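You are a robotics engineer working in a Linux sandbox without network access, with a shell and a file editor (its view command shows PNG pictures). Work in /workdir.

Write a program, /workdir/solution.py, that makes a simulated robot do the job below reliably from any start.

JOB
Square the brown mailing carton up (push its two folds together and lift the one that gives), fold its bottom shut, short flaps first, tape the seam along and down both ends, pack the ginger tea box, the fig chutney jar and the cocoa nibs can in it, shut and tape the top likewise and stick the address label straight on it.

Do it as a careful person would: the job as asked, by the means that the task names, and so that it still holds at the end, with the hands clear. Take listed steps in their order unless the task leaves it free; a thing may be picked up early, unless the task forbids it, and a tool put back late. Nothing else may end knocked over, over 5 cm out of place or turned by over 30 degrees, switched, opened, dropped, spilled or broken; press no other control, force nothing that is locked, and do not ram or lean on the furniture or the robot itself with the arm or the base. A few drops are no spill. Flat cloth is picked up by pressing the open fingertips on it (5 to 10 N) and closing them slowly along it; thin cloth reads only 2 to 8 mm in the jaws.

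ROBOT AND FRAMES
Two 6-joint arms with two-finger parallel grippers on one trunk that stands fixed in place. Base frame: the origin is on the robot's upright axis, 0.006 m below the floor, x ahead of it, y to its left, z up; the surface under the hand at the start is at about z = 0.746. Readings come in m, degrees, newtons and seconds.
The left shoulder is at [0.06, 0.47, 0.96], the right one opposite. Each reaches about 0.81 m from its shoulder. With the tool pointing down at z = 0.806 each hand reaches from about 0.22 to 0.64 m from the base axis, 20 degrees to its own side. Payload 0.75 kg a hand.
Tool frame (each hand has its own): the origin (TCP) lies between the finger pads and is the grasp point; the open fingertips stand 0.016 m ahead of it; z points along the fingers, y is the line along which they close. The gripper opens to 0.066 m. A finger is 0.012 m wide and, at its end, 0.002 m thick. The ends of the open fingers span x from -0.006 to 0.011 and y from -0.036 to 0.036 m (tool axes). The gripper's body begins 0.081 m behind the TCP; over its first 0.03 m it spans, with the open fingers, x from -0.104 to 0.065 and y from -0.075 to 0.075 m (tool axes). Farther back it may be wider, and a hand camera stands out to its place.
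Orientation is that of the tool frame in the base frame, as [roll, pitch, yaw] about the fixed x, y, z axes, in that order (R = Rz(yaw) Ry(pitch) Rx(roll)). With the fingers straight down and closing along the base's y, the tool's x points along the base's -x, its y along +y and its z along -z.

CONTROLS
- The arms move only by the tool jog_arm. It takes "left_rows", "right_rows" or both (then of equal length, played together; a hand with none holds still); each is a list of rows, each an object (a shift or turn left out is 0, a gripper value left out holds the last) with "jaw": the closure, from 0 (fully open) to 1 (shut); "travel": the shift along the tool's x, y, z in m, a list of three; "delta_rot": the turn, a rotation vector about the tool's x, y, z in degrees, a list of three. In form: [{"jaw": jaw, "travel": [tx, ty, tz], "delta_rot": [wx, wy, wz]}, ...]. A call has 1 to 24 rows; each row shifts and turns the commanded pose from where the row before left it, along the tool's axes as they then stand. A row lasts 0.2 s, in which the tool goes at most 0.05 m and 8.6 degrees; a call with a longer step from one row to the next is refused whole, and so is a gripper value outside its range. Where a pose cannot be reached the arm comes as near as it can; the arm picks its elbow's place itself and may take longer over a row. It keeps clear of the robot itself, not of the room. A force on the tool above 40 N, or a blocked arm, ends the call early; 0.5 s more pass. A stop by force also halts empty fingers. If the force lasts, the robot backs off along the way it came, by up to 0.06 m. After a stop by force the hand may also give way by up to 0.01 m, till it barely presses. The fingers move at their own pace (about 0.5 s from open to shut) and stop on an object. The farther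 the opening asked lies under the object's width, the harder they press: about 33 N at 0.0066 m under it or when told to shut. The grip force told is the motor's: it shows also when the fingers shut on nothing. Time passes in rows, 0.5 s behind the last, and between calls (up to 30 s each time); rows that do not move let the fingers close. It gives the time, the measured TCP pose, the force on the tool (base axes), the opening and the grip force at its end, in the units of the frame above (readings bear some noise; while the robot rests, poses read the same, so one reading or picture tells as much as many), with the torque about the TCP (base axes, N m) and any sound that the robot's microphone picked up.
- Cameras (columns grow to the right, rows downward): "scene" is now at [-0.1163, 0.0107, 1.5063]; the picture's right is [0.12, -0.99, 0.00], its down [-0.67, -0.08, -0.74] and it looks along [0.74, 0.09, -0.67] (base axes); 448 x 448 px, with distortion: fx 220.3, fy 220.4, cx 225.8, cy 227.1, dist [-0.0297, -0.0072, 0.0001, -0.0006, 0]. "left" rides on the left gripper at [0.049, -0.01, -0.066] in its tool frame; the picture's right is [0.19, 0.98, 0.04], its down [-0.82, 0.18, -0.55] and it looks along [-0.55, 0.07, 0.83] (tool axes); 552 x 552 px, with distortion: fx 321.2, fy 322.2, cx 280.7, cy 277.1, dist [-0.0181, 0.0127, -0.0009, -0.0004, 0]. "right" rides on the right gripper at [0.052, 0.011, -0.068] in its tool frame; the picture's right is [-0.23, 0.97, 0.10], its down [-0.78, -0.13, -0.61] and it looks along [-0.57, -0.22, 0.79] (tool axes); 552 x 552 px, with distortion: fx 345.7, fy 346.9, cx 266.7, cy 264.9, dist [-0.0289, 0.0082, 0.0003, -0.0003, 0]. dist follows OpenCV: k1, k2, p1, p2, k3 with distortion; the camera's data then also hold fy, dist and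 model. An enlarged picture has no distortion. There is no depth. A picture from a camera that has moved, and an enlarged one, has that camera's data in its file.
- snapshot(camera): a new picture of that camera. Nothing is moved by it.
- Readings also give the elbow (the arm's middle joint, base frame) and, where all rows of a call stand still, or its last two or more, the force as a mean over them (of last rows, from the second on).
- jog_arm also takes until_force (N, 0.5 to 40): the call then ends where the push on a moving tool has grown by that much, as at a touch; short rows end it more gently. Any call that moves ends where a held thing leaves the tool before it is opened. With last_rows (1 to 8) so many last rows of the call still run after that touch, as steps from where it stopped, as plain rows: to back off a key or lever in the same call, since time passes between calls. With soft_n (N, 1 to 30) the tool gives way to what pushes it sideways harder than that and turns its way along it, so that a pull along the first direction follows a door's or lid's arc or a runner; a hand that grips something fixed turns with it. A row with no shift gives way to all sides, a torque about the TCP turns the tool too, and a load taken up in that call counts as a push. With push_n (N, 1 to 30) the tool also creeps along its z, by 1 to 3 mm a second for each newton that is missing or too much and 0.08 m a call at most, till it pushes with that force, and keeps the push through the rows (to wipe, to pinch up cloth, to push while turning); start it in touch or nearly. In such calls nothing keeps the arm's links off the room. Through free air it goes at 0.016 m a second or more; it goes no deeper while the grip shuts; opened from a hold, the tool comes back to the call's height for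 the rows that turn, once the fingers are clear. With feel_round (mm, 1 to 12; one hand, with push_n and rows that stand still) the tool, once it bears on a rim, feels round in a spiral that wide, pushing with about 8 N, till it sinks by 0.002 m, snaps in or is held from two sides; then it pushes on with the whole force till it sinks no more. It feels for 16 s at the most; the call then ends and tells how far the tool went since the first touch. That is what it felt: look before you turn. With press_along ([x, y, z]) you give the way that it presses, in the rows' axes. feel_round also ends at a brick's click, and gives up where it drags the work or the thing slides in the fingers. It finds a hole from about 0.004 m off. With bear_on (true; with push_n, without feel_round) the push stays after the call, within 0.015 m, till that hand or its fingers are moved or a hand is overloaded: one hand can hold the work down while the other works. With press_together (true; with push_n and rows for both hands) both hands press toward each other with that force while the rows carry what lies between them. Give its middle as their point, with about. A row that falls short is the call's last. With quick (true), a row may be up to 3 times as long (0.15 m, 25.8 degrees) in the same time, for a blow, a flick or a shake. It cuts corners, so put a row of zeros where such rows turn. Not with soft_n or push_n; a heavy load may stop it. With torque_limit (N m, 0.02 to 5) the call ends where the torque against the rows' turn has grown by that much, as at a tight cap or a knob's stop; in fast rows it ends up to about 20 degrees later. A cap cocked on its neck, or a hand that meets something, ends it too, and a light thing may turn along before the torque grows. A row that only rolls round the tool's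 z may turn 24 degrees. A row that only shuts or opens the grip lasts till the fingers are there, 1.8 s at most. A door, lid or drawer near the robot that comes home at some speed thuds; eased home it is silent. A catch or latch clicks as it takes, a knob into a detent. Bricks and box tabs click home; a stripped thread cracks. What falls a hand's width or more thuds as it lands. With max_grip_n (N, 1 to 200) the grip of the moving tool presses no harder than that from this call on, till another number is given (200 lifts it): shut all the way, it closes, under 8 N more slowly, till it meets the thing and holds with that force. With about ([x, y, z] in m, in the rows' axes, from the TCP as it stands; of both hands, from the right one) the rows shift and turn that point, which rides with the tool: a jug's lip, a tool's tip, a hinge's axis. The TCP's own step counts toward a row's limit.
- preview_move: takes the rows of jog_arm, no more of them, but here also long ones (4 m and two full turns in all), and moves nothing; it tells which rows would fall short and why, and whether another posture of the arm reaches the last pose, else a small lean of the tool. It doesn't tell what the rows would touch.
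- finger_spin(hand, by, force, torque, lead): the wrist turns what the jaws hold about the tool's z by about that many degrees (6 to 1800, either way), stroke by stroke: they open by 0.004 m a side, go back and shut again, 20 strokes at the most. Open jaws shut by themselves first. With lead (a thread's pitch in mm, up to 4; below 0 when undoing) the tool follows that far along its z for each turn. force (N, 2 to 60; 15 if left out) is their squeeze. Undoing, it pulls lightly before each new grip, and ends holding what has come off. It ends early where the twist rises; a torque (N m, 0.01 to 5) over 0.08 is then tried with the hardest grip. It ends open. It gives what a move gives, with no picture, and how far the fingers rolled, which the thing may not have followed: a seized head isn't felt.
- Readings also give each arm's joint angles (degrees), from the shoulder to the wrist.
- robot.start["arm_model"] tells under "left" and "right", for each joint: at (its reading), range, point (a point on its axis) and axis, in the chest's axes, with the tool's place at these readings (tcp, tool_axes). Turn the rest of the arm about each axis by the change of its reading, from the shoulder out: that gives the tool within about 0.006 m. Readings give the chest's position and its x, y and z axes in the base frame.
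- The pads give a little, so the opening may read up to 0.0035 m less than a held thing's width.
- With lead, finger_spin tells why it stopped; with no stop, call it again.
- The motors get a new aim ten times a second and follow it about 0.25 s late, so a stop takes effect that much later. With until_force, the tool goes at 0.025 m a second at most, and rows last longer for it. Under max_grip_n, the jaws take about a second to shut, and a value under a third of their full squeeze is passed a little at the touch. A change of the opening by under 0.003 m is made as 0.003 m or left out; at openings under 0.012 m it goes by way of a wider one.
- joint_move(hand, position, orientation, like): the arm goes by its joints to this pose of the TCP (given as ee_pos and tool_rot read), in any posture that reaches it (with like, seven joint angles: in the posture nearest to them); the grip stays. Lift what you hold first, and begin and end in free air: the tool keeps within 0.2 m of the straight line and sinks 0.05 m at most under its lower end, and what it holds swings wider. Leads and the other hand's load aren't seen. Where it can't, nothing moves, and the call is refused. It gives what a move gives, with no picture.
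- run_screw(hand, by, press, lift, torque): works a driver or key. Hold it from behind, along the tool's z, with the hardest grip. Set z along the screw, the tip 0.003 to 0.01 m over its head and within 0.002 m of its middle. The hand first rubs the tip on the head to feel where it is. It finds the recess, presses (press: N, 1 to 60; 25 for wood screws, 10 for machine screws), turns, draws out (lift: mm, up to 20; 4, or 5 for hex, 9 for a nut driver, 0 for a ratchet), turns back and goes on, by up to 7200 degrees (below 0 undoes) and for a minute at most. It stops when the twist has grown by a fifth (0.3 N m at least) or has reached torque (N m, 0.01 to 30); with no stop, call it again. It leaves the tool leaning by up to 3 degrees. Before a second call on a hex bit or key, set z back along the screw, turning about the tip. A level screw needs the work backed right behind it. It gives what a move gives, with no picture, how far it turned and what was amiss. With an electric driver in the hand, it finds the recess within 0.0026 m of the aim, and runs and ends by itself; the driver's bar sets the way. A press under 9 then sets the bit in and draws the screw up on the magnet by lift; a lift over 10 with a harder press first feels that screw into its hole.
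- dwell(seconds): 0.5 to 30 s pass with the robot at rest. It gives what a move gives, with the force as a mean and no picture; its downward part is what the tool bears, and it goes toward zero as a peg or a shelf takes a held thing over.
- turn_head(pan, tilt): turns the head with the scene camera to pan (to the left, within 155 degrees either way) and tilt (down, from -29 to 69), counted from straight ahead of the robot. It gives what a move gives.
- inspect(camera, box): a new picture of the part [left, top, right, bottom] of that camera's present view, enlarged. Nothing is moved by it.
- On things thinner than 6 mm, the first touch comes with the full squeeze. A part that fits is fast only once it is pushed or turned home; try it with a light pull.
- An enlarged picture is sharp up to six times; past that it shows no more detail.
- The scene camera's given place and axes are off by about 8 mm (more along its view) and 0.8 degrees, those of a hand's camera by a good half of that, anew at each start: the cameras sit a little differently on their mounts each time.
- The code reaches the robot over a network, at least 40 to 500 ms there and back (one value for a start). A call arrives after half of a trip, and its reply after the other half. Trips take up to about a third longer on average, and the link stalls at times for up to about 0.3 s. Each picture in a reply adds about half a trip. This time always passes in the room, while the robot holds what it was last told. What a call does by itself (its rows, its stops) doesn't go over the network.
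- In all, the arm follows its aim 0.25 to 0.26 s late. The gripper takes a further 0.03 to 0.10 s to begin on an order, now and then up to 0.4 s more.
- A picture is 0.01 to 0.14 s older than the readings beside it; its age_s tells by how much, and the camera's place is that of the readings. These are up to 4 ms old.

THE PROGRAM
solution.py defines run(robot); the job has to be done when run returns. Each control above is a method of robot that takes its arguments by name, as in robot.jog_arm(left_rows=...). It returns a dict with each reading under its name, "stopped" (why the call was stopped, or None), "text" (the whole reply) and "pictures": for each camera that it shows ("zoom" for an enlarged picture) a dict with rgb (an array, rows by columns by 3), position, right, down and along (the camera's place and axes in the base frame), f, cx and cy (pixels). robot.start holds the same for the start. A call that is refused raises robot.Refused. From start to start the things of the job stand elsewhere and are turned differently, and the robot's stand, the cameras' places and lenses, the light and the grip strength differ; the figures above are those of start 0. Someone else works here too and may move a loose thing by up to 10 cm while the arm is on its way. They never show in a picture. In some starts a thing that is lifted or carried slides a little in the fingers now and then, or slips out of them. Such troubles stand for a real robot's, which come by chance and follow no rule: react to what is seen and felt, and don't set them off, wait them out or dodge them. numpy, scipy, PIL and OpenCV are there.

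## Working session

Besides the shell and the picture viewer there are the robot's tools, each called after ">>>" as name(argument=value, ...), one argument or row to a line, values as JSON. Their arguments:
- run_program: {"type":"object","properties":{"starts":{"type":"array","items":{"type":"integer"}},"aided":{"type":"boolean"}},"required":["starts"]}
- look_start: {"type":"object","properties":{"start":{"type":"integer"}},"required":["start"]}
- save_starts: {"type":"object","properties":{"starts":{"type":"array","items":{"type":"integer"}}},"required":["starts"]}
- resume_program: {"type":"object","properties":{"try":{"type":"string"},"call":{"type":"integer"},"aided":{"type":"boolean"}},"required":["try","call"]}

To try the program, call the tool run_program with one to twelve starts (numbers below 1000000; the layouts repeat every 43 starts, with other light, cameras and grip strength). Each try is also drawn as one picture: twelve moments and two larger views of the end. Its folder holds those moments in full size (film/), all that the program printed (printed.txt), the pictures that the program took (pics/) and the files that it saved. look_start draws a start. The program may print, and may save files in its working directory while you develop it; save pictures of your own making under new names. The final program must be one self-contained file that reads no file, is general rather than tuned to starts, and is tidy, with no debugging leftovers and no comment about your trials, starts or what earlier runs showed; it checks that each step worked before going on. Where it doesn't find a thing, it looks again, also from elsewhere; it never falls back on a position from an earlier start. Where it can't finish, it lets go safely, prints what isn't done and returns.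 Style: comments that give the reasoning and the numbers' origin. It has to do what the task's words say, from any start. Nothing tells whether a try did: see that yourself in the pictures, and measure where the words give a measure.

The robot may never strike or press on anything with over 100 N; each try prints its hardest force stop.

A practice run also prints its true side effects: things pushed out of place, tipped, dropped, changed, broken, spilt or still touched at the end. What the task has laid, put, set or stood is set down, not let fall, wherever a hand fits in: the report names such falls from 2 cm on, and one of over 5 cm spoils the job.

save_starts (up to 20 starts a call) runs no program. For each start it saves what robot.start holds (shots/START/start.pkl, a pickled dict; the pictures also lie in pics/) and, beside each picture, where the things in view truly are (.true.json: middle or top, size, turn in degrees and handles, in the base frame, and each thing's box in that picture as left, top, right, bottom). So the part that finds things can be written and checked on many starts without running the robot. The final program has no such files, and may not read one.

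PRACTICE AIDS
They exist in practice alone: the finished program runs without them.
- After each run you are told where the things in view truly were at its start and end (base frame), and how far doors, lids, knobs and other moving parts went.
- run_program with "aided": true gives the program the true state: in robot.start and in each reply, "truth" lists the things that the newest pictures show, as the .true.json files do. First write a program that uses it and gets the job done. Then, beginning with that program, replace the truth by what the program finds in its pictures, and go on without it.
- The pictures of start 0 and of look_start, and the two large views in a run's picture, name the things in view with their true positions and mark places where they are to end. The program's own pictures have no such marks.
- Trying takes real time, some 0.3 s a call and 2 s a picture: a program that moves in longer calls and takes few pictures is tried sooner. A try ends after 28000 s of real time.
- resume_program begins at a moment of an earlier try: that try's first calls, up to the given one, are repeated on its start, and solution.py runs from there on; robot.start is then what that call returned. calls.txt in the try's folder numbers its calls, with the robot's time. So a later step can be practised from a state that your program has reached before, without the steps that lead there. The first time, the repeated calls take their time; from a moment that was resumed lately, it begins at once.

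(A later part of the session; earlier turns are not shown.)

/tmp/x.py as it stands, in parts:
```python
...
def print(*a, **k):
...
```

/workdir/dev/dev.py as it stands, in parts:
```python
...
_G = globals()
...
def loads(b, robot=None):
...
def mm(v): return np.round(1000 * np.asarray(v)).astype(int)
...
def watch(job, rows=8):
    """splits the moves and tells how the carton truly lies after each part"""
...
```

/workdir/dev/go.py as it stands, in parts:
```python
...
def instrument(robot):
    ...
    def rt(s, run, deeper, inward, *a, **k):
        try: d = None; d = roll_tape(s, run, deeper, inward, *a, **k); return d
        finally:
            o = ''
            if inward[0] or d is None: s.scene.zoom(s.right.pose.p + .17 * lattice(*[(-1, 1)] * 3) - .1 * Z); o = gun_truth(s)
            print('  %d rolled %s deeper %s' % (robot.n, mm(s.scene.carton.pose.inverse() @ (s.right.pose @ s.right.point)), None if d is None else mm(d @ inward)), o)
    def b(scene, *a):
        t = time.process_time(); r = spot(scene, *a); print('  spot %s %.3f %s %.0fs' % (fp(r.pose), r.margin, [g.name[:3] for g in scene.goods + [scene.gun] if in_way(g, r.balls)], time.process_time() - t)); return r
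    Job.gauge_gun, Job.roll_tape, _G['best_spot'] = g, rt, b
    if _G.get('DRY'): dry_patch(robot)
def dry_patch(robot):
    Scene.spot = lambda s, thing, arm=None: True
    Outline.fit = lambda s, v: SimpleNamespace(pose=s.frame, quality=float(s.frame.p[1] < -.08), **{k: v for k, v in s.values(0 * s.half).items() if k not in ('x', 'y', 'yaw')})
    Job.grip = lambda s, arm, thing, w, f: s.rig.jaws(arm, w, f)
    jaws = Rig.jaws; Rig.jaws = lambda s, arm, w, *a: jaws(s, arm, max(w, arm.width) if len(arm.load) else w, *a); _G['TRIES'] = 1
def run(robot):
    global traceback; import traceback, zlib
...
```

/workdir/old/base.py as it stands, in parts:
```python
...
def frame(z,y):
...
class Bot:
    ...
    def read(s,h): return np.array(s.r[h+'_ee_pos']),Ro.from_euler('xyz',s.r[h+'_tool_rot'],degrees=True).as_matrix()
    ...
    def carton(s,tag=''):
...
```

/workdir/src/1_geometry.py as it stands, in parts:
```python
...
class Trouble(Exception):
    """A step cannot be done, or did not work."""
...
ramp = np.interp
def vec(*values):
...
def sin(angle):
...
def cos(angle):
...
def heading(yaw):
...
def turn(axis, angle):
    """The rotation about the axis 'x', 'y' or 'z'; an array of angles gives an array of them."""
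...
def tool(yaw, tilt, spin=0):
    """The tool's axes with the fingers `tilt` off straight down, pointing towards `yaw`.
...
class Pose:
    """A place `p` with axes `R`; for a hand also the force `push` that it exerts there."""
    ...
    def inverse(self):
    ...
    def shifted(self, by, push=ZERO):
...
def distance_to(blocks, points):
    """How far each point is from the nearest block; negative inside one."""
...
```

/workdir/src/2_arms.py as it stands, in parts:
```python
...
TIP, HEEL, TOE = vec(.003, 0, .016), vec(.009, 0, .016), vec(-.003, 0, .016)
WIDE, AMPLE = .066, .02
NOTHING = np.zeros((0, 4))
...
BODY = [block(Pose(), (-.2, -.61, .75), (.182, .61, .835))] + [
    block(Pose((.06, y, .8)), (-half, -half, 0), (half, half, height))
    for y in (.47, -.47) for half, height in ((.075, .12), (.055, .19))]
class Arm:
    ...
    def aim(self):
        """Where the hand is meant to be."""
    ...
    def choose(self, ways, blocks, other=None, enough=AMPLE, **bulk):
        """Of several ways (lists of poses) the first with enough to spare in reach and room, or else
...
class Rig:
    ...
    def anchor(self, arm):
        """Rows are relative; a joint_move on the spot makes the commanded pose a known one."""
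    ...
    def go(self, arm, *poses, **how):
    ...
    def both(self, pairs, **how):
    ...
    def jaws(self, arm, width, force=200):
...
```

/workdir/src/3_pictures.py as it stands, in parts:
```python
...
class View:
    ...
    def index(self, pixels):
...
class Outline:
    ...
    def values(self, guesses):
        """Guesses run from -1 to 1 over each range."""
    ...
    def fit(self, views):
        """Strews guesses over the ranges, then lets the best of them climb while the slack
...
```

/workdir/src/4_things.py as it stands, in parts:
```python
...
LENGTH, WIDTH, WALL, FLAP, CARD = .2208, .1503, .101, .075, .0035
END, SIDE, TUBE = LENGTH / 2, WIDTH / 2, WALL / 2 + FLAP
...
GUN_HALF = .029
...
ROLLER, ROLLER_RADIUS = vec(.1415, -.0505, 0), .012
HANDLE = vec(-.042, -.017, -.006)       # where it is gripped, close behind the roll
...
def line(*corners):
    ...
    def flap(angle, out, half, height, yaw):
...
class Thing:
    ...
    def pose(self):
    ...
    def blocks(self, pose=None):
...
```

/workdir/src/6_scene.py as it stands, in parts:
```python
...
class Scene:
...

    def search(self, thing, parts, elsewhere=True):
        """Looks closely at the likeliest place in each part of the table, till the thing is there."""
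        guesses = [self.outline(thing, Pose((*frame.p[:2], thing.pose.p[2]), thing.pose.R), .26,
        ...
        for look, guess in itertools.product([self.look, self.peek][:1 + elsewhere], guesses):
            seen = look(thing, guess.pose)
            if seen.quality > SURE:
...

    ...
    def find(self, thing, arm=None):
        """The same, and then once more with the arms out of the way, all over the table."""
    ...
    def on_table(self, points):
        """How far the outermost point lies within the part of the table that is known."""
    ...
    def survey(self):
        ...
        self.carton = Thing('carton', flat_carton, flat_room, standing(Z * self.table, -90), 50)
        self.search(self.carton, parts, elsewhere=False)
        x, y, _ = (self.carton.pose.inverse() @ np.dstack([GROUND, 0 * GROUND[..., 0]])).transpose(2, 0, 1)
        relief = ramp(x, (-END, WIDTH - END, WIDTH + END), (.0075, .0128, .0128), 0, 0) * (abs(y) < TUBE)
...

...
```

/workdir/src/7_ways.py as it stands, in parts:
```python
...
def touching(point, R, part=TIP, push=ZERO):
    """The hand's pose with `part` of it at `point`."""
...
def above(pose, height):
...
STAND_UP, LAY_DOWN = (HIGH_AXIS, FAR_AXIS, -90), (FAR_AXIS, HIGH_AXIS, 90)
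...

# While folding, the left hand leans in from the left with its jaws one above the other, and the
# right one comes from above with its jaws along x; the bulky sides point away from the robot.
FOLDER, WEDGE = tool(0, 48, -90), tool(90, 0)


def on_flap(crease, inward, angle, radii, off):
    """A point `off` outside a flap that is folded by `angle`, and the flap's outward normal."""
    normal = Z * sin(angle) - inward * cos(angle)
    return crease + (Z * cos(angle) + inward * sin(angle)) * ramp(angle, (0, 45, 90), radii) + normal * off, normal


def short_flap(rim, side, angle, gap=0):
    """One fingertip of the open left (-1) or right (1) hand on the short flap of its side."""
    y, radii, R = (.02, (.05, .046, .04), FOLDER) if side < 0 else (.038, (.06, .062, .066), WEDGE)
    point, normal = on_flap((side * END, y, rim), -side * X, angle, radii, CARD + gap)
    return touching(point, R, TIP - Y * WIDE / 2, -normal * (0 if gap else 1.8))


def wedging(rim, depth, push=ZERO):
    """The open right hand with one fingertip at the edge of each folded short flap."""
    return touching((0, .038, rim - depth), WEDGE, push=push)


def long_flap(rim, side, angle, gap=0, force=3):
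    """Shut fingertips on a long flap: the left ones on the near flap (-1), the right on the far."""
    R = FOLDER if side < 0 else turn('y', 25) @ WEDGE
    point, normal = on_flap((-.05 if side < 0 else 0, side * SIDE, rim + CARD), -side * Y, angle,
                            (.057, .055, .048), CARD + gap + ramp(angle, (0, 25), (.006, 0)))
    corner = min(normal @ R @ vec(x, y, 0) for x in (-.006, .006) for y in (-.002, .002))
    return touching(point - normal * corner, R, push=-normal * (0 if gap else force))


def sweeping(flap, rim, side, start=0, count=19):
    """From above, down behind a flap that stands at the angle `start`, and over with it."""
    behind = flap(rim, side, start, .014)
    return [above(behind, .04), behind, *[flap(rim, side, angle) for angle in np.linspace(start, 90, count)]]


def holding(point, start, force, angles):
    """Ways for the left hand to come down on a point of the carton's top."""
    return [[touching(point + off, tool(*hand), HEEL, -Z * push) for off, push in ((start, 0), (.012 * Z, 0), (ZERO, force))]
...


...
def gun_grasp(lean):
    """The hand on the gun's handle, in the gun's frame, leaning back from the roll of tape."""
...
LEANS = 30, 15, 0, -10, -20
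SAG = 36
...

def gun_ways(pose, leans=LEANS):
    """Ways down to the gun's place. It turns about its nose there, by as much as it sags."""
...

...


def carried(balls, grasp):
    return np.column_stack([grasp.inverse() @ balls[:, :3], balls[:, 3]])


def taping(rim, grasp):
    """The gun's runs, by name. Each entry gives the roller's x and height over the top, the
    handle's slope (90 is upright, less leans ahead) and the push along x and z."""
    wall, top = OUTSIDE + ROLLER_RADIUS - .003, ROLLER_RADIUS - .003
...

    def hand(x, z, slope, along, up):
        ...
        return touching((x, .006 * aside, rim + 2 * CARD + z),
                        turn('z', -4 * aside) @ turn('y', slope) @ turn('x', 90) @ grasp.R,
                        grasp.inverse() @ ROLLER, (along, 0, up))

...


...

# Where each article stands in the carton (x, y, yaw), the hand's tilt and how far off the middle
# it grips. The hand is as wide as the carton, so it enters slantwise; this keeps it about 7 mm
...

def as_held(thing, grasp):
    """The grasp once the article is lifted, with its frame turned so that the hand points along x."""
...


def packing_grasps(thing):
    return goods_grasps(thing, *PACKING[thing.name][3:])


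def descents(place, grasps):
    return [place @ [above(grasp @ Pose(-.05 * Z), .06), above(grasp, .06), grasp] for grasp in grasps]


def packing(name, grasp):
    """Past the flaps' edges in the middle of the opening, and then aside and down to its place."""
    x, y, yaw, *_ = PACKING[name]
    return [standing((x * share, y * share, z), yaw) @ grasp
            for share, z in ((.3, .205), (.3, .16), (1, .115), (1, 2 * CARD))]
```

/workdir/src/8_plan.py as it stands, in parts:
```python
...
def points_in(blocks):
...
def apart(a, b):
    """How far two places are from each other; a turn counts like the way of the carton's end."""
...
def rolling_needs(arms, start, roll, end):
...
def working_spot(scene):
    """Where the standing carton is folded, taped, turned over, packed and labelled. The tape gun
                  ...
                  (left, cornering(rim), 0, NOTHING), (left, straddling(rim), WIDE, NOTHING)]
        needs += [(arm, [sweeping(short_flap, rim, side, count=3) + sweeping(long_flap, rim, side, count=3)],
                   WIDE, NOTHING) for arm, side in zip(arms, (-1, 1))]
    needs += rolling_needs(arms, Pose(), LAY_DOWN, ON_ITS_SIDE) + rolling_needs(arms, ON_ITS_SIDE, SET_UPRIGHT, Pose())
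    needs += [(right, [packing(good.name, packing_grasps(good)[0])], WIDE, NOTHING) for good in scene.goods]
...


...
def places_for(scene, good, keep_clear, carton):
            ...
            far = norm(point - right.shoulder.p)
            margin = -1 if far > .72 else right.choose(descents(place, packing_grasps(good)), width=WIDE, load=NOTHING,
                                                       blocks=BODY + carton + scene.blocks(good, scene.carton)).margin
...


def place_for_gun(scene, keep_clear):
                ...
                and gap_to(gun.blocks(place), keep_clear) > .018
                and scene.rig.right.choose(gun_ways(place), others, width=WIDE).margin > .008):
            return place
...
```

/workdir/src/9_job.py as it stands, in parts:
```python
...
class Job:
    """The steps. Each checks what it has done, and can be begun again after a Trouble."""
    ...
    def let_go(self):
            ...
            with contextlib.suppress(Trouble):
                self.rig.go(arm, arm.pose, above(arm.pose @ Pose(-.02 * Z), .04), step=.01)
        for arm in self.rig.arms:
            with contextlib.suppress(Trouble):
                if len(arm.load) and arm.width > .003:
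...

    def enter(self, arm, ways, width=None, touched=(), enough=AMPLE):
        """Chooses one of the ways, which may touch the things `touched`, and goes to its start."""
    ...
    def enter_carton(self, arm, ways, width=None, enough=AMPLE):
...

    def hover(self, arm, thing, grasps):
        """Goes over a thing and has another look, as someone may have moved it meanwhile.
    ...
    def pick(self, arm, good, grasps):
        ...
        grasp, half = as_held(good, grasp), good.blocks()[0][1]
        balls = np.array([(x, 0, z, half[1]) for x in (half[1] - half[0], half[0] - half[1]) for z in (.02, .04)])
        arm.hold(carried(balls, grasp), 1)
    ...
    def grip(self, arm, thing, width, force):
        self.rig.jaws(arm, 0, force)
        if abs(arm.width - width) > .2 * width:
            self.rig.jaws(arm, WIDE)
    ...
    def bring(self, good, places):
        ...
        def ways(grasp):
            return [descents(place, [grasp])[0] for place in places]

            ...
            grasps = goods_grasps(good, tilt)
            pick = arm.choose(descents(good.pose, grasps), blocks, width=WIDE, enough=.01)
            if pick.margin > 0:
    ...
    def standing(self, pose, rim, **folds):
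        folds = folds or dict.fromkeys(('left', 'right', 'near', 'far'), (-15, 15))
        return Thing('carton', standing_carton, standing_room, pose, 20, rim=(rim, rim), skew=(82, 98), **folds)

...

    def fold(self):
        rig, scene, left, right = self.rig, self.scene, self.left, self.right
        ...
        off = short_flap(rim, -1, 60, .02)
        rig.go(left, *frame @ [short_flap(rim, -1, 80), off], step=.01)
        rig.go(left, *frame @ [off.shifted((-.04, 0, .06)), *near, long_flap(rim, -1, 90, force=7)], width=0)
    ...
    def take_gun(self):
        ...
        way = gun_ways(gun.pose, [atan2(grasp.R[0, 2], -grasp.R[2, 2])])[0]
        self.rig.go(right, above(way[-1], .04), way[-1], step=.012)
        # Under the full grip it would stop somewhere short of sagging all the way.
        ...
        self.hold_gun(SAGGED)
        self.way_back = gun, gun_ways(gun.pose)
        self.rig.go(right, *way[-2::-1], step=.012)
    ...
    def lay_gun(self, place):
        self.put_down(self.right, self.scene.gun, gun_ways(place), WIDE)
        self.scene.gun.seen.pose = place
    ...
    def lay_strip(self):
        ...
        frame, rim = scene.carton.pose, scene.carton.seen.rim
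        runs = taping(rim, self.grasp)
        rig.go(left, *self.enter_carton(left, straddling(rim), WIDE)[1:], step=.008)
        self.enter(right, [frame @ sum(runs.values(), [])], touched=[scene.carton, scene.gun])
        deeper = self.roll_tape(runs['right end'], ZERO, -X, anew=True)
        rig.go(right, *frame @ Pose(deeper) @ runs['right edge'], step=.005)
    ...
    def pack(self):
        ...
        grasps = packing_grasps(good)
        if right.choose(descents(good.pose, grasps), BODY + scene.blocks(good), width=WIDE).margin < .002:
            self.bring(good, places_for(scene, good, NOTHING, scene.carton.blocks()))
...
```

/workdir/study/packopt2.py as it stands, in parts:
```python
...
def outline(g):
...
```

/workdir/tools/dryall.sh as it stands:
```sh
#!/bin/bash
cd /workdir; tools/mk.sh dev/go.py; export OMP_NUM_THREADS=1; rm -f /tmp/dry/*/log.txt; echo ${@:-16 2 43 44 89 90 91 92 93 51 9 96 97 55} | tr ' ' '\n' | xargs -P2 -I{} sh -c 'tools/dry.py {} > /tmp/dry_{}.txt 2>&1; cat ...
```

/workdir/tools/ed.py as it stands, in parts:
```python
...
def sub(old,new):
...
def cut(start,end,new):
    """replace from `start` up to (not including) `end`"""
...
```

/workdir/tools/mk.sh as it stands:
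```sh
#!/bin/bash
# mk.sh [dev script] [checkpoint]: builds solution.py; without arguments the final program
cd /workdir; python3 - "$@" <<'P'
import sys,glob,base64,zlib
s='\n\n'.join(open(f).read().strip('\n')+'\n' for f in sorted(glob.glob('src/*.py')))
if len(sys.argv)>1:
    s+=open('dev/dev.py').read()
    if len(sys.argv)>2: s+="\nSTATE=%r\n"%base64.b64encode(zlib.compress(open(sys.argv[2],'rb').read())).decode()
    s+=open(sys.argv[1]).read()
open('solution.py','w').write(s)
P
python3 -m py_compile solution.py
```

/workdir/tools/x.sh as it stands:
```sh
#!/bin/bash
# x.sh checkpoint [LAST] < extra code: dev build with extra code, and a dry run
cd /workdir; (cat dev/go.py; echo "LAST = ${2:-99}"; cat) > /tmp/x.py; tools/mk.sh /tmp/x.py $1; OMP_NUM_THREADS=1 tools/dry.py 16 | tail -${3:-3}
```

```bash
cd /workdir && python3 - <<'E'
import sys; sys.path.insert(0,'tools')
from ed import *
# --- ways
cut("def long_flap(rim, side, angle","def holding(point",'''def long_flap(rim, side, angle, gap=0):
    """The shut left fingertips on the near (-1) or the far (1) long flap."""
    point, normal = on_flap((-.055, side * SIDE, rim + CARD), -side * Y, angle,
                            (.057, .055, .05), CARD + gap + ramp(angle, (0, 25), (.006, 0)))
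    corner = min(normal @ FOLDER @ vec(x, y, 0) for x in (-.006, .006) for y in (-.002, .002))
    return touching(point - normal * corner, FOLDER, push=-normal * (0 if gap else 4))


def backing(rim, side, angle, gap=0):
    """One right fingertip on the near flap. The other ends up 0.02 m lower, before the near wall,
    and backs that wall once the jaws have closed to BACKING_JAWS."""
    point, normal = on_flap((-.025, side * SIDE, rim + CARD), -side * Y, angle, [.052] * 3, CARD + .002 + gap)
    return touching(point, turn('x', 20) @ tool(0, -12), TOE + Y * WIDE / 2, -normal * (0 if gap else 4))


def sweeping(flap, rim, side, start=-3, count=19):
    """From above, down behind a flap that stands at the angle `start`, and over with it."""
    behind = flap(rim, side, start, .014)
    return [above(behind, .04), behind, *[flap(rim, side, angle) for angle in np.linspace(start, 90, count)]]


def releasing(flap, rim, side):
    """Back with a long flap as it springs up, by some 40 degrees, and off it."""
    return sweeping(flap, rim, side, 35, 7)[::-1]


''')
sub("FOLDER, WEDGE = tool(0, 48, -90), tool(90, 0)\n","FOLDER, WEDGE = tool(0, 48, -90), tool(90, 0)\nBACKING_JAWS = .048\n")
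cut("def gun_ways(pose, leans=LEANS):","def carried(",'''def gun_ways():
    """In its frame, ways down to where the gun lies. It turns about its nose there, by as much as it sags."""
    def hand(lean, share):
        lifted = max(lean, 0)
        gun = nose @ Pose(R=turn('y', share * (SAG - lifted))) @ nose.inverse()
        return Pose(gun @ HANDLE, gun_grasp(lean + share * (lifted - lean)).R)

    nose = Pose((ROLLER[0], 0, -GUN_HALF))
    return [[above(hand(lean, 1), .06), *[hand(lean, share) for share in np.linspace(1, 0, 4)]] for lean in LEANS]


''')
sub('''def taping(rim, grasp):
    """The gun's runs, by name. Each entry gives the roller's x and height over the top, the
    handle's slope (90 is upright, less leans ahead) and the push along x and z."""''','''def taping(rim, grasp, flattest=42):
    """The gun's runs, by name. Each entry gives the roller's x and height over the top, the
    handle's slope (90 is upright, less leans ahead and stretches the arm) and the push along x and z."""''')
sub("turn('y', slope) @ turn('x', 90) @ grasp.R,","turn('y', max(slope, flattest)) @ turn('x', 90) @ grasp.R,")
cut("# Where each article stands","def as_held(",'''# Where each article stands in the carton, the hand's tilt, and how far off the middle and how deep
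# under the top it grips. The hand is as wide as the carton, so it enters slantwise; this keeps it
# 5 mm or more from the flaps and the goods. The lowest article is where the right flap dips in.
# The jar is held by its lid, as fingertips slip off its sloping shoulder.
PACKING = {'ginger tea box': SimpleNamespace(x=.031, y=.021, yaw=77, tilt=26, along=.012, depth=.012),
           'cocoa nibs can': SimpleNamespace(x=-.044, y=.023, yaw=127, tilt=19, along=0, depth=.012),
           'fig chutney jar': SimpleNamespace(x=-.029, y=-.041, yaw=-102, tilt=22, along=0, depth=.002)}


def goods_grasps(thing, tilt, along=0):
    """In the article's frame: the jaws across its width. Close by the robot's plate the hand may
    also have to lean sideways; the jaws then tip the box into line."""
    grasps = [Pose(Z * (thing.seen.height - PACKING[thing.name].depth) + heading(yaw) * along, tool(yaw, tilt))
              for yaw in range(0, 360, 180 if thing.turned else 30)]
    return grasps + [Pose(grasp.p, turn('x', lean) @ grasp.R) for lean in (10, -10, 20, -20) for grasp in grasps if thing.turned]


''')
cut("def packing_grasps(thing):",None,'''def packing_grasps(thing):
    return goods_grasps(thing, PACKING[thing.name].tilt, PACKING[thing.name].along)


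def descents(grasps):
    return [[above(grasp @ Pose(-.05 * Z), .06), above(grasp, .06), grasp] for grasp in grasps]


def packing(name, grasp):
    """Past the flaps' edges in the middle of the opening, and then aside and down to its place."""
    place = PACKING[name]
    return [standing((place.x * share, place.y * share, z), place.yaw) @ grasp
            for share, z in ((.3, .205), (.3, .16), (1, .115), (1, 2 * CARD))]
''')
# --- plan
cut("        needs += [(arm, [sweeping(short_flap, rim, side, count=3)","    needs += rolling_needs(arms, Pose(), LAY_DOWN",'''        needs += [(arm, [way], WIDE, NOTHING) for arm, way in zip(arms, folding(rim))]
''')
sub("def holding(point, start",'''def folding(rim):
    """The main poses of each hand in folding; the right one's backing is a way of its own."""
    return [[pose for flap, side in flaps for pose in sweeping(flap, rim, side, count=3)]
            for flaps in ([(short_flap, -1), (long_flap, -1), (long_flap, 1)], [(short_flap, 1)])]


def holding(point, start''')
sub("right.choose(descents(place, packing_grasps(good)), width","right.choose(place @ descents(packing_grasps(good)), width")
sub("choose(gun_ways(place), others","choose(place @ gun_ways(), others")
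# --- scene
cut("    def search(self, thing, parts, elsewhere=True):","            seen = look(thing, guess.pose)",'''    def guesses(self, thing, parts):
        """The likeliest place in each part of the table, the best first."""
        guesses = [self.outline(thing, Pose((*frame.p[:2], thing.pose.p[2]), thing.pose.R), .26,
                                thing.turned).fit([view]) for frame, view in parts]
        return sorted(guesses, key=lambda guess: -guess.quality)

    def search(self, thing, parts):
        """Looks closely at these places, also from elsewhere, till the thing is there."""
        for look, guess in itertools.product([self.look, self.peek], self.guesses(thing, parts)):
''')
sub("        self.search(self.carton, parts, elsewhere=False)\n","""        self.carton.seen = max((self.look(self.carton, guess.pose) for guess in self.guesses(self.carton, parts)),
                               key=lambda seen: seen.quality)
""")
# --- job
sub("""                self.rig.go(arm, arm.pose, above(arm.pose @ Pose(-.02 * Z), .04), step=.01)
""","""                self.rig.go(arm, arm.pose, above(arm.pose @ Pose(-.02 * Z), .04), step=.01)
                self.rig.anchor(arm)
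""")
cut("    def hover(self, arm, thing, grasps):","        balls = np.array([(x, 0, z, half[1])",'''    def hover(self, arm, thing, ways):
        """Goes to the start of one of the ways (in a thing's frame) and has another look, as someone
        may have moved the thing meanwhile. Gives the way that it has chosen."""
        for _ in range(4):
            planned = thing.pose
            way = self.enter(arm, planned @ ways, WIDE, [thing], .01)
            self.scene.find(thing, arm)
            if apart(planned, thing.pose) < .015 and apart(way[0], arm.aim) < .001:
                return planned.inverse() @ way
        raise Trouble(f'the {thing.name} does not stay in one place')

    def pick(self, arm, good, grasps):
        way = self.hover(arm, good, descents(grasps))
        grasp, way, half = as_held(good, way[-1]), good.pose @ way, good.blocks()[0][1]
        self.rig.go(arm, *way[1:], step=.012)
        self.grip(arm, good, good.seen.width, 12)
''')
sub("if abs(arm.width - width) > .2 * width:","if not .7 * width < arm.width < 1.2 * width:")
sub("return [descents(place, [grasp])[0] for place in places]","return [place @ descents([grasp])[0] for place in places]")
sub("pick = arm.choose(descents(good.pose, grasps), blocks","pick = arm.choose(good.pose @ descents(grasps), blocks")
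sub("if right.choose(descents(good.pose, grasps), BODY","if right.choose(good.pose @ descents(grasps), BODY")
sub("rim=(rim, rim), skew=(82, 98), **folds)","rim=(rim, rim), skew=(72, 102), **folds)")
cut("    def fold(self):","        self.rig.go(right, above(way[-1], .04), way[-1], step=.012)",'''    def see_flaps(self):
        scene = self.scene
        scene.carton = self.standing(scene.carton.pose, scene.carton.seen.rim, near=(-15, 75), far=(-15, 60))
        scene.find(scene.carton)
        return scene.carton.seen

    def fold_three(self, frame, rim):
        """Both short flaps at once, so that their pushes cancel. The right hand then wedges them
        down while the left one folds the near flap, which locks them."""
        rig, left, right = self.rig, self.left, self.right
        for arm, way in zip(rig.arms, folding(rim)):
            self.enter_carton(arm, [way], WIDE)
        rig.both(zip(*frame @ [sweeping(short_flap, rim, side) for side in (-1, 1)]))
        rig.go(right, *frame @ [wedging(rim, -.001, (-2, 0, -1.5)), wedging(rim, .016, -2.5 * Z)], step=.004)
        off = short_flap(rim, -1, 60, .02)
        rig.go(left, *frame @ [short_flap(rim, -1, 80), off], step=.01)
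        rig.go(left, *frame @ [off.shifted((-.04, 0, .06)), *sweeping(long_flap, rim, -1)], width=0)
        rig.jaws(right, .04)
        rig.go(right, frame @ wedging(rim, -.11))
        rig.go(left, *frame @ [*releasing(long_flap, rim, -1), *[sweeping(long_flap, rim, side)[0] for side in (-1, 1)]])

    def fold_far_flap(self, frame, rim):
        """It takes some 5 N, more than friction holds the carton with, so the right hand backs it."""
        rig, left, right = self.rig, self.left, self.right
        far = self.enter_carton(left, [sweeping(long_flap, rim, 1)], 0)
        near = self.enter_carton(right, [releasing(backing, rim, -1)[::-1]], WIDE)
        rig.go(right, *near[1:])
        rig.jaws(right, BACKING_JAWS, 12)
        rig.go(left, *far[1:])
        rig.go(left, *frame @ releasing(long_flap, rim, 1), frame @ long_flap(rim, 1, 35).shifted((-.08, 0, .06)))
        rig.jaws(right, WIDE)
        rig.go(right, *near[::-1], near[0].shifted(frame.R @ (.13, .04, .06)))

    def fold(self):
        before = self.see_flaps()
        if before.near < 30:
            self.fold_three(before.pose, before.rim)
        self.fold_far_flap(before.pose, before.rim)
        # The far flap is seen edge on; it is folded if the carton has not given way instead.
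        after = self.see_flaps()
        if after.near < 30 or apart(before.pose, after.pose) > .025:
            raise Trouble('the carton has slid away from under the fingers')

    def take_gun(self):
        gun, right = self.scene.gun, self.right
        way = self.hover(right, gun, gun_ways())
        way, self.gun_home = gun.pose @ way, self.gun_home or gun.pose
''')
sub("self.way_back = gun, gun_ways(gun.pose)","self.way_back = gun, gun.pose @ gun_ways()")
sub("self.scene.gun, gun_ways(place), WIDE)","self.scene.gun, place @ gun_ways(), WIDE)")
sub("""        runs = taping(rim, self.grasp)
        rig.go(left""","""        rig.go(left""")
sub("""        self.enter(right, [frame @ sum(runs.values(), [])], touched=[scene.carton, scene.gun])
""","""        options = [taping(rim, self.grasp, flattest) for flattest in (42, 45, 48)]
        ways = [frame @ sum(runs.values(), []) for runs in options]
        runs = options[ways.index(self.enter(right, ways, touched=[scene.carton, scene.gun], enough=.003))]
""")
sub("    Job.gauge_gun, Job.roll_tape, _G['best_spot'] = g, rt, b\n","""    Job.gauge_gun, Job.roll_tape, _G['best_spot'] = g, rt, b
    grip = Job.grip
    def gr(s, arm, thing, *a):
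        print('  %d grip %s off %s' % (robot.n, arm.side, mm(arm.pose.p - arm.aim.p)), end=' ')
        try: grip(s, arm, thing, *a)
        finally: print('width %.1f' % (1000 * arm.width))
    Job.grip = gr
""")
E
tools/dryall.sh; grep -h "spot\|enter" /tmp/dry/*/log.txt | grep -v "0.013" | cut -c1-110 | awk '$4<0.003 || ($1=="spot" && $5<0.005)' | head -40
```

```text
== dry 2: 244 calls, 11 pics, sim 812 s, cpu 11 s
== dry 16: 246 calls, 11 pics, sim 821 s, cpu 14 s
== dry 43: 255 calls, 11 pics, sim 815 s, cpu 15 s
== dry 44: 249 calls, 11 pics, sim 801 s, cpu 13 s
== dry 89: 259 calls, 11 pics, sim 810 s, cpu 13 s
== dry 90: 242 calls, 11 pics, sim 802 s, cpu 13 s
== dry 92: 227 calls, 11 pics, sim 719 s, cpu 10 s
== dry 91: 263 calls, 11 pics, sim 860 s, cpu 14 s
== dry 93: 231 calls, 11 pics, sim 761 s, cpu 11 s
== dry 51: 239 calls, 11 pics, sim 746 s, cpu 11 s
== dry 9: 248 calls, 11 pics, sim 790 s, cpu 14 s
== dry 96: 250 calls, 11 pics, sim 812 s, cpu 14 s
== dry 97: 252 calls, 11 pics, sim 805 s, cpu 12 s
== dry 55: 241 calls, 11 pics, sim 769 s, cpu 11 s
  spot (0.365 -0.200 -72) 0.010 ['gin', 'coc', 'fig'] 3s
  spot (0.365 -0.185 -68) 0.005 ['gin', 'coc', 'fig'] 3s
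  spot (0.365 -0.200 -72) 0.006 ['gin', 'tap'] 2s
  spot (0.365 -0.185 -72) 0.006 ['gin', 'fig'] 3s
  spot (0.365 -0.200 -72) 0.009 ['gin'] 2s
  spot (0.365 -0.200 -72) 0.010 ['gin', 'coc', 'fig'] 3s
  spot (0.324 -0.241 -90) 0.012 ['gin', 'fig'] 1s
  spot (0.324 -0.241 -90) 0.012 [] 0s
  spot (0.365 -0.200 -72) 0.006 ['gin', 'tap'] 3s
  spot (0.350 -0.200 -72) 0.007 ['gin', 'fig'] 3s
  spot (0.380 -0.185 -72) 0.000 ['gin'] 2s
  spot (0.380 -0.185 -68) 0.004 ['gin', 'coc', 'fig'] 3s
  spot (0.365 -0.185 -72) 0.005 ['gin', 'fig'] 3s
  spot (0.365 -0.200 -72) 0.008 ['gin', 'fig'] 3s
  spot (0.365 -0.200 -72) 0.007 ['gin', 'fig'] 3s
  spot (0.365 -0.185 -72) 0.006 ['gin', 'coc', 'fig'] 3s
  11 enter left 0.000 #8 [ -52.   15.  108.  157.  -59. -167.] ['pick', 'hover']
```

```bash
cd /workdir && python3 - <<'E'
import sys; sys.path.insert(0,'tools')
from ed import *
sub(" < .015 and apart(way[0], arm.aim) < .001:"," < .015:")
E
cat > study/needs.py <<'E'
import sys,glob; sys.path.insert(0,'/workdir/tools'); import lab; from lab import *
G=working_spot.__globals__; bs=G['best_spot']
def b(scene,spots,cost,foot,shapes,needs,enough):
    r=bs(scene,spots,cost,foot,shapes,needs,enough); fixed=scene.blocks(scene.carton,scene.gun,*scene.goods); body=points_in(shapes); P=r.pose@body
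    print(np.round(r.pose.p[:2],3),round(r.pose.yaw),'tab/fix/body',mm([scene.on_table(r.pose@foot)+.01,distance_to(fixed,P).min()+.01,distance_to(BODY,P[body[:,2]>.02]).min()]),*[a.side[0]+str(mm(a.choose(r.pose@w,BODY+fixed,width=wd,load=l).margin)) for a,w,wd,l in needs]); return r
G['best_spot']=b
if len(sys.argv)>2: exec(sys.argv[2],G)
for st in sys.argv[1].split():
    sc=loads(open('/tmp/scene%s.pkl'%st,'rb').read()); print(st,end=' '); working_spot(sc)
E
export OMP_NUM_THREADS=1; python3 study/needs.py "2 43 44 91 92 51 9" > /tmp/a & python3 study/needs.py "2 43 44 91 92 51 9" "FOLDER=tool(0,56,-90)"; wait; cat /tmp/a
```

```text
2 [ 0.35 -0.23] -76 tab/fix/body [56 71 49] r20 l20 l20 l7 r20 r20 l6 l20 l11 r20 l16 r20 l20 r20 r20 r20 r17 l12
43 [ 0.395 -0.2  ] -72 tab/fix/body [  8 158  88] r12 l20 l20 l12 r20 r14 l17 l20 l9 r20 l20 r20 l20 r20 r20 r20 r5 l12
44 [ 0.35 -0.23] -76 tab/fix/body [41 77 49] r20 l20 l20 l9 r20 r20 l7 l20 l10 r20 l13 r20 l20 r20 r20 r20 r17 l11
91 [ 0.35 -0.23] -76 tab/fix/body [54 53 49] r20 l20 l20 l8 r20 r20 l5 l20 l10 r20 l12 r20 l20 r20 r20 r20 r19 l11
92 [ 0.335 -0.215] -80 tab/fix/body [49 29 40] r5 l20 l20 l17 r20 r20 l3 l20 l5 r20 l12 r20 l20 r20 r20 r20 r20 l20
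51 [ 0.365 -0.215] -76 tab/fix/body [20 72 64] r14 l20 l20 l11 r20 r20 l10 l20 l7 r20 l20 r20 l20 r20 r20 r20 r15 l15
9 [ 0.365 -0.215] -76 tab/fix/body [ 28 153  64] r12 l20 l20 l8 r20 r20 l14 l20 l9 r20 l20 r20 l20 r20 r20 r20 r15 l17
2 [ 0.365 -0.185] -68 tab/fix/body [62 40 53] r15 l20 l20 l20 r20 r14 l5 l20 l6 r20 l7 r20 l11 r12 r20 r20 r6 l6
43 [ 0.395 -0.17 ] -68 tab/fix/body [  3 152  83] r2 l20 l20 l20 r20 r14 l20 l20 l11 r20 l20 r20 l20 r20 r20 r20 r0 l9
44 [ 0.365 -0.185] -72 tab/fix/body [47 42 58] r6 l20 l20 l20 r20 r20 l7 l20 l14 r20 l14 r20 l20 r20 r20 r20 r12 l13
91 [ 0.38  -0.185] -68 tab/fix/body [71 27 68] r17 l20 l20 l20 r20 r11 l11 l20 l7 r20 l14 r20 l20 r20 r20 r20 r4 l6
92 [ 0.365 -0.185] -72 tab/fix/body [65 20 58] r5 l20 l20 l20 r20 r20 l8 l20 l14 r20 l13 r20 l20 r20 r20 r20 r13 l13
51 [ 0.365 -0.2  ] -72 tab/fix/body [14 67 58] r17 l20 l20 l11 r20 r17 l20 l20 l14 r20 l13 r20 l20 r20 r20 r20 r11 l9
9 [ 0.35 -0.2 ] -72 tab/fix/body [  9 147  43] r17 l20 l20 l17 r20 r20 l20 l20 l13 r20 l7 r20 l16 r20 r20 r20 r14 l8
```

```bash
cd /workdir && export OMP_NUM_THREADS=1; python3 study/needs.py "2 43 44 91 92 51 9" "FOLDER=tool(0,52,-90)" > /tmp/a & python3 study/needs.py "2 43 44 91 92 51 9" "FOLDER=tool(8,52,-90)" | cut -c1-24,50-; wait; cat /tmp/a | cut -c1-24,50-
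```

```text
2 [ 0.32 -0.23] -80 tab/20 l20 l7 r20 r15 l10 l20 l4 r20 l6 r20 l16 r20 r20 r20 r20 l17
43 [ 0.395 -0.2  ] -72 t r12 l20 l20 l8 r20 r14 l17 l20 l0 r20 l20 r20 l20 r20 r20 r20 r5 l12
44 [ 0.335 -0.215] -80 t l20 l20 l13 r20 r20 l7 l20 l7 r20 l13 r20 l20 r20 r20 r20 r20 l20
91 [ 0.365 -0.215] -76 t2 l20 l20 l7 r20 r20 l3 l20 l2 r20 l20 r20 l20 r20 r20 r20 r17 l15
92 [ 0.335 -0.215] -80 t l20 l20 l15 r20 r20 l3 l20 l7 r20 l12 r20 l20 r20 r20 r20 r20 l20
51 [ 0.365 -0.215] -76 t4 l20 l20 l8 r20 r20 l10 l20 l2 r20 l20 r20 l20 r20 r20 r20 r15 l15
9 [ 0.365 -0.215] -76 tar12 l20 l20 l5 r20 r20 l14 l20 l4 r20 l20 r20 l20 r20 r20 r20 r15 l17
2 [ 0.335 -0.215] -76 ta l20 l20 l15 r20 r20 l9 l20 l14 r20 l6 r20 l16 r20 r20 r20 r20 l12
43 [ 0.395 -0.2  ] -72 t r12 l20 l20 l0 r20 r14 l17 l20 l17 r20 l20 r20 l20 r20 r20 r20 r5 l12
44 [ 0.335 -0.215] -80 t l20 l20 l4 r20 r20 l7 l20 l17 r20 l13 r20 l20 r20 r20 r20 r20 l20
91 [ 0.35  -0.215] -76 t4 l20 l20 l8 r20 r20 l5 l20 l16 r20 l12 r20 l20 r20 r20 r20 r20 l13
92 [ 0.365 -0.185] -72 t l20 l20 l18 r20 r20 l8 l20 l7 r20 l13 r20 l20 r20 r20 r20 r13 l13
51 [ 0.365 -0.2  ] -72 t7 l20 l20 l18 r20 r17 l20 l20 l10 r20 l13 r20 l20 r20 r20 r20 r11 l9
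9 [ 0.365 -0.2  ] -72 tar15 l20 l20 l20 r20 r19 l20 l20 l12 r20 l17 r20 l20 r20 r20 r20 r11 l9
```

```bash
cd /workdir && python3 - <<'E'
import sys; sys.path.insert(0,'tools')
from ed import *
cut("# While folding, the left hand leans in","def holding(point",'''# While folding, the left hand leans in from the left with its jaws one above the other, and the
# right one comes from above with its jaws along x; the bulky sides point away from the robot.
FOLDERS = [tool(yaw, tilt, -90) for yaw, tilt in ((0, 48), (0, 57), (-15, 55), (0, 40))]
WEDGE, BACKING_JAWS = tool(90, 0), .048


def on_flap(crease, inward, angle, radii, off):
    """A point `off` outside a flap that is folded by `angle`, and the flap's outward normal."""
    normal = Z * sin(angle) - inward * cos(angle)
    return crease + (Z * cos(angle) + inward * sin(angle)) * ramp(angle, (0, 45, 90), radii) + normal * off, normal


def short_flap(rim, side, R, angle, gap=0):
    """One fingertip of the open left (-1) or right (1) hand on the short flap of its side."""
    y, radii = (.02, (.05, .046, .04)) if side < 0 else (.038, (.06, .062, .066))
    point, normal = on_flap((side * END, y, rim), -side * X, angle, radii, CARD + gap)
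    return touching(point, R, TIP - Y * WIDE / 2, -normal * (0 if gap else 1.8))


def long_flap(rim, side, R, angle, gap=0):
    """The shut left fingertips on the near (-1) or the far (1) long flap."""
    point, normal = on_flap((-.055, side * SIDE, rim + CARD), -side * Y, angle,
                            (.057, .055, .05), CARD + gap + ramp(angle, (0, 25), (.006, 0)))
    corner = min(normal @ R @ vec(x, y, 0) for x in (-.006, .006) for y in (-.002, .002))
    return touching(point - normal * corner, R, push=-normal * (0 if gap else 4))


def backing(rim, angle, gap=0):
    """One right fingertip on the near flap. The other ends up 0.02 m lower, before the near wall,
    and backs that wall once the jaws have closed to BACKING_JAWS."""
    point, normal = on_flap((-.025, -SIDE, rim + CARD), Y, angle, [.052] * 3, CARD + .002 + gap)
    return touching(point, turn('x', 20) @ tool(0, -12), TOE + Y * WIDE / 2, -normal * (0 if gap else 4))


def sweeping(flap, *which, start=-3, count=19):
    """From above, down behind a flap that stands at the angle `start`, and over with it."""
    behind = flap(*which, start, .014)
    return [above(behind, .04), behind, *[flap(*which, angle) for angle in np.linspace(start, 90, count)]]


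def closing(flap, *which):
    """The same for a long flap that has been folded, and has sprung back by about half."""
    return sweeping(flap, *which, start=35, count=7)


def folding(rim):
    """In their main poses, the ways of the left hand and of the right one for the short flaps and
    the near one, and then of each for the far flap."""
    sweep = functools.partial(sweeping, count=3)
    return [[sweep(short_flap, rim, -1, R) + sweep(long_flap, rim, -1, R) for R in FOLDERS],
            [sweep(short_flap, rim, 1, WEDGE)],
            [sweep(long_flap, rim, 1, R) for R in FOLDERS], [closing(backing, rim)]]


''')
sub("needs += [(arm, [way], WIDE, NOTHING) for arm, way in zip(arms, folding(rim))]","needs += [(arm, ways, WIDE, NOTHING) for arm, ways in zip(arms * 2, folding(rim))]")
cut("        rig, left, right = self.rig, self.left, self.right\n        for arm, way in zip(rig.arms, folding(rim)):","    def fold(self):",'''        rig, left, right = self.rig, self.left, self.right
        folder, _ = (frame.R.T @ self.enter_carton(arm, ways, WIDE, .01)[0].R for arm, ways in zip(rig.arms, folding(rim)))
        rig.both(zip(*frame @ [sweeping(short_flap, rim, -1, folder), sweeping(short_flap, rim, 1, WEDGE)]))
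        rig.go(right, *frame @ [wedging(rim, -.001, (-2, 0, -1.5)), wedging(rim, .016, -2.5 * Z)], step=.004)
        off = short_flap(rim, -1, folder, 60, .02)
        rig.go(left, *frame @ [short_flap(rim, -1, folder, 80), off], step=.01)
        rig.go(left, *frame @ [off.shifted((-.04, 0, .06)), *sweeping(long_flap, rim, -1, folder)], width=0)
        rig.jaws(right, .04)
        rig.go(right, *frame @ [wedging(rim, -.095), wedging(rim, -.11).shifted(.06 * X)])
        rig.go(left, *frame @ closing(long_flap, rim, -1, folder)[::-1])

    def fold_far_flap(self, frame, rim):
        """It takes some 5 N, more than friction holds the carton with, so the right hand backs it."""
        rig, left, right = self.rig, self.left, self.right
        far, near = (self.enter_carton(*choice, .01) for choice in zip(rig.arms, folding(rim)[2:], (0, WIDE)))
        flap = long_flap, rim, 1, frame.R.T @ far[0].R
        rig.go(right, *near[1:])
        rig.jaws(right, BACKING_JAWS, 12)
        rig.go(left, *frame @ (sweeping(*flap) + closing(*flap)[::-1]))
        rig.go(left, left.aim.shifted(frame.R @ (-.08, 0, .02)))
        rig.jaws(right, WIDE)
        rig.go(right, *near[::-1], near[0].shifted(frame.R @ (.13, .04, .06)))

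''')
E
export OMP_NUM_THREADS=1; python3 study/needs.py "2 43 44 91" > /tmp/a & python3 study/needs.py "92 51 9"; wait; cat /tmp/a; tools/dryall.sh 2 43 91 9
tools/x.sh runs/077_start5/ck02_140.pkl 3 <<'E'
VERBOSE=False
def before(job, robot):
    job.work = working_spot(job.scene) if 0 else job.work
    if not _G.get('DRY'): watch(job, 6)
E
```

```text
92 [ 0.365 -0.185] -72 tab/fix/body [65 20 58] r5 l20 l20 l20 r20 r20 l8 l20 l14 r20 l13 r20 l20 r20 r20 r20 r13 l13
51 [ 0.365 -0.2  ] -72 tab/fix/body [14 67 58] r17 l20 l20 l11 r20 r17 l20 l20 l14 r20 l13 r20 l20 r20 r20 r20 r11 l9
9 [ 0.35 -0.2 ] -72 tab/fix/body [  9 147  43] r17 l20 l20 l17 r20 r20 l20 l20 l13 r20 l7 r20 l16 r20 r20 r20 r14 l8
2 [ 0.365 -0.185] -68 tab/fix/body [62 40 53] r15 l20 l20 l20 r20 r14 l5 l20 l6 r20 l7 r20 l11 r12 r20 r20 r6 l6
43 [ 0.395 -0.17 ] -68 tab/fix/body [  3 152  83] r2 l20 l20 l20 r20 r14 l20 l20 l11 r20 l20 r20 l20 r20 r20 r20 r0 l9
44 [ 0.365 -0.185] -72 tab/fix/body [47 42 58] r6 l20 l20 l20 r20 r20 l7 l20 l14 r20 l14 r20 l20 r20 r20 r20 r12 l13
91 [ 0.38  -0.185] -68 tab/fix/body [71 27 68] r17 l20 l20 l20 r20 r11 l11 l20 l7 r20 l14 r20 l20 r20 r20 r20 r4 l6
== dry 2: 239 calls, 11 pics, sim 775 s, cpu 11 s
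== dry 43: 260 calls, 11 pics, sim 833 s, cpu 15 s
== dry 91: 244 calls, 11 pics, sim 790 s, cpu 12 s
== dry 9: 264 calls, 11 pics, sim 836 s, cpu 14 s
The end
== dry 16: 20 calls, 0 pics, sim 68 s, cpu 1 s
```

>>> resume_program(
  try="077_start5",
  call=140,
  aided=true,
)

```text
start 5: the program ran to its end; ended at 464 s after 66 calls; force stops 0; side effects: parcel left bottom is still touched; parcel right bottom is still touched; parcel back bottom is still touched; picture: runs/080_start5/film.png
truly, at the start (base frame, m): brown mailing carton middle [0.368, -0.337, 0.74], turned -85.0 degrees; ginger tea box middle [0.266, -0.007, 0.77], turned -122.0 degrees; brown mailing carton inside top [0.324, -0.341, 0.817], turned -85.0 degrees; fig chutney jar middle [0.413, -0.09, 0.772], turned -102.0 degrees; cocoa nibs can middle [0.365, 0.008, 0.776], turned -103.0 degrees; address label middle [0.52, -0.029, 0.814], turned -84.0 degrees; brown mailing carton back wall middle [0.382, -0.486, 0.75], turned to 178.0 degrees (shut 90.0, open 0.0); brown mailing carton left wall middle [0.365, -0.302, 0.747], turned to 2.0 degrees (shut 90.0, open 0.0); brown mailing carton back bottom flap middle [0.293, -0.494, 0.75], turned to 0.0 degrees (shut 90.0, open 0.0); brown mailing carton front bottom flap middle [0.28, -0.345, 0.74], turned to 0.0 degrees (shut 90.0, open 0.0); brown mailing carton left bottom flap middle [0.281, -0.309, 0.747], turned to 0.0 degrees (shut 90.0, open 0.0); brown mailing carton back top flap middle [0.47, -0.478, 0.75], turned to 0.0 degrees (shut 90.0, open 0.0); brown mailing carton front top flap middle [0.457, -0.329, 0.74], turned to 0.0 degrees (shut 90.0, open 0.0); brown mailing carton left top flap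 middle [0.45, -0.294, 0.747], turned to 0.0 degrees (shut 90.0, open 0.0); carton leaflet middle [0.675, -0.358, 0.871], turned -95.0 degrees
truly, at the end (base frame, m): brown mailing carton middle [0.252, -0.246, 0.865], turned -72.0 degrees; ginger tea box middle [0.399, 0.084, 0.77], turned 59.0 degrees; brown mailing carton inside top [0.325, -0.223, 0.91], turned -72.0 degrees; address label middle [0.52, -0.029, 0.814], turned -84.0 degrees; brown mailing carton back bottom flap middle [0.402, -0.204, 0.954], turned to -3.7 degrees (shut 90.0, open 0.0); brown mailing carton left bottom flap middle [0.301, -0.156, 0.918], turned to 80.3 degrees (shut 90.0, open 0.0); brown mailing carton left wall middle [0.291, -0.119, 0.865], turned to 87.4 degrees (shut 90.0, open 0.0); brown mailing carton right bottom flap middle [0.35, -0.295, 0.915], turned to 86.0 degrees (shut 90.0, open 0.0); brown mailing carton back wall middle [0.4, -0.205, 0.865], turned to 92.6 degrees (shut 90.0, open 0.0); brown mailing carton right wall middle [0.36, -0.332, 0.865], turned to 87.4 degrees (shut 90.0, open 0.0); brown mailing carton front bottom flap middle [0.251, -0.247, 0.954], turned to -1.5 degrees (shut 90.0, open 0.0); brown mailing carton left top flap middle [0.291, -0.119, 0.78], turned to -0.0 degrees (shut 90.0, open 0.0); brown mailing carton back top flap middle [0.399, -0.205, 0.776], turned to 1.0 degrees (shut 90.0, open 0.0); brown mailing carton right top flap middle [0.36, -0.332, 0.78], turned to -0.0 degrees (shut 90.0, open 0.0); brown mailing carton front top flap middle [0.252, -0.246, 0.776], turned to 0.2 degrees (shut 90.0, open 0.0); label feeder middle [0.546, -0.026, 0.776], turned -84.0 degrees
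truly, parts that move: brown mailing carton back wall turns from 90 (shut) to 0 (open) degrees: 178 at the start, 45 to 178 on the way, 92.6 at the end; brown mailing carton left wall turns from 90 (shut) to 0 (open) degrees: 2 at the start, 2 to 135 on the way, 87.4 at the end; brown mailing carton back bottom flap turns from 90 (shut) to 0 (open) degrees: 0 at the start, -5.9 to 0 on the way, -3.7 at the end; brown mailing carton front bottom flap turns from 90 (shut) to 0 (open) degrees: 0 at the start, -3.4 to 0.2 on the way, -1.5 at the end; brown mailing carton left bottom flap turns from 90 (shut) to 0 (open) degrees: 0 at the start, 0 to 80.3 on the way, 80.3 at the end; brown mailing carton back top flap turns from 90 (shut) to 0 (open) degrees: 0 at the start, 0 to 1 on the way, 1 at the end; brown mailing carton front top flap turns from 90 (shut) to 0 (open) degrees: 0 at the start, 0 to 0.2 on the way, 0.2 at the end; brown mailing carton left top flap turns from 90 (shut) to 0 (open) degrees: 0 at the start, 0 to 0 on the way, -0 at the end
Traceback (most recent call last):
  File "solution.py", line 2121, in run
    print('== %d %s n=%d t=%.0f' % (k, name, robot.n, robot.t)); job.persist(lambda: traced(step), TRIES)
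                                                                 ~~~~~~~~~~~^^^^^^^^^^^^^^^^^^^^^^^^^^^^^
  File "solution.py", line 1567, in persist
    return step()
  File "solution.py", line 2121, in <lambda>
    print('== %d %s n=%d t=%.0f' % (k, name, robot.n, robot.t)); job.persist(lambda: traced(step), TRIES)
                                                                                     ~~~~~~^^^^^^
  File "solution.py", line 2117, in traced
    try: step()
         ~~~~^^
  File "solution.py", line 1804, in fold
    self.fold_three(before.pose, before.rim)
    ~~~~~~~~~~~~~~~^^^^^^^^^^^^^^^^^^^^^^^^^
  File "solution.py", line 1781, in fold_three
    rig.go(right, *frame @ [wedging(rim, -.001, (-2, 0, -1.5)), wedging(rim, .016, -2.5 * Z)], step=.004)
                            ^^^^^^^
NameError: name 'wedging' is not defined. Did you mean: 'sweeping'?
```

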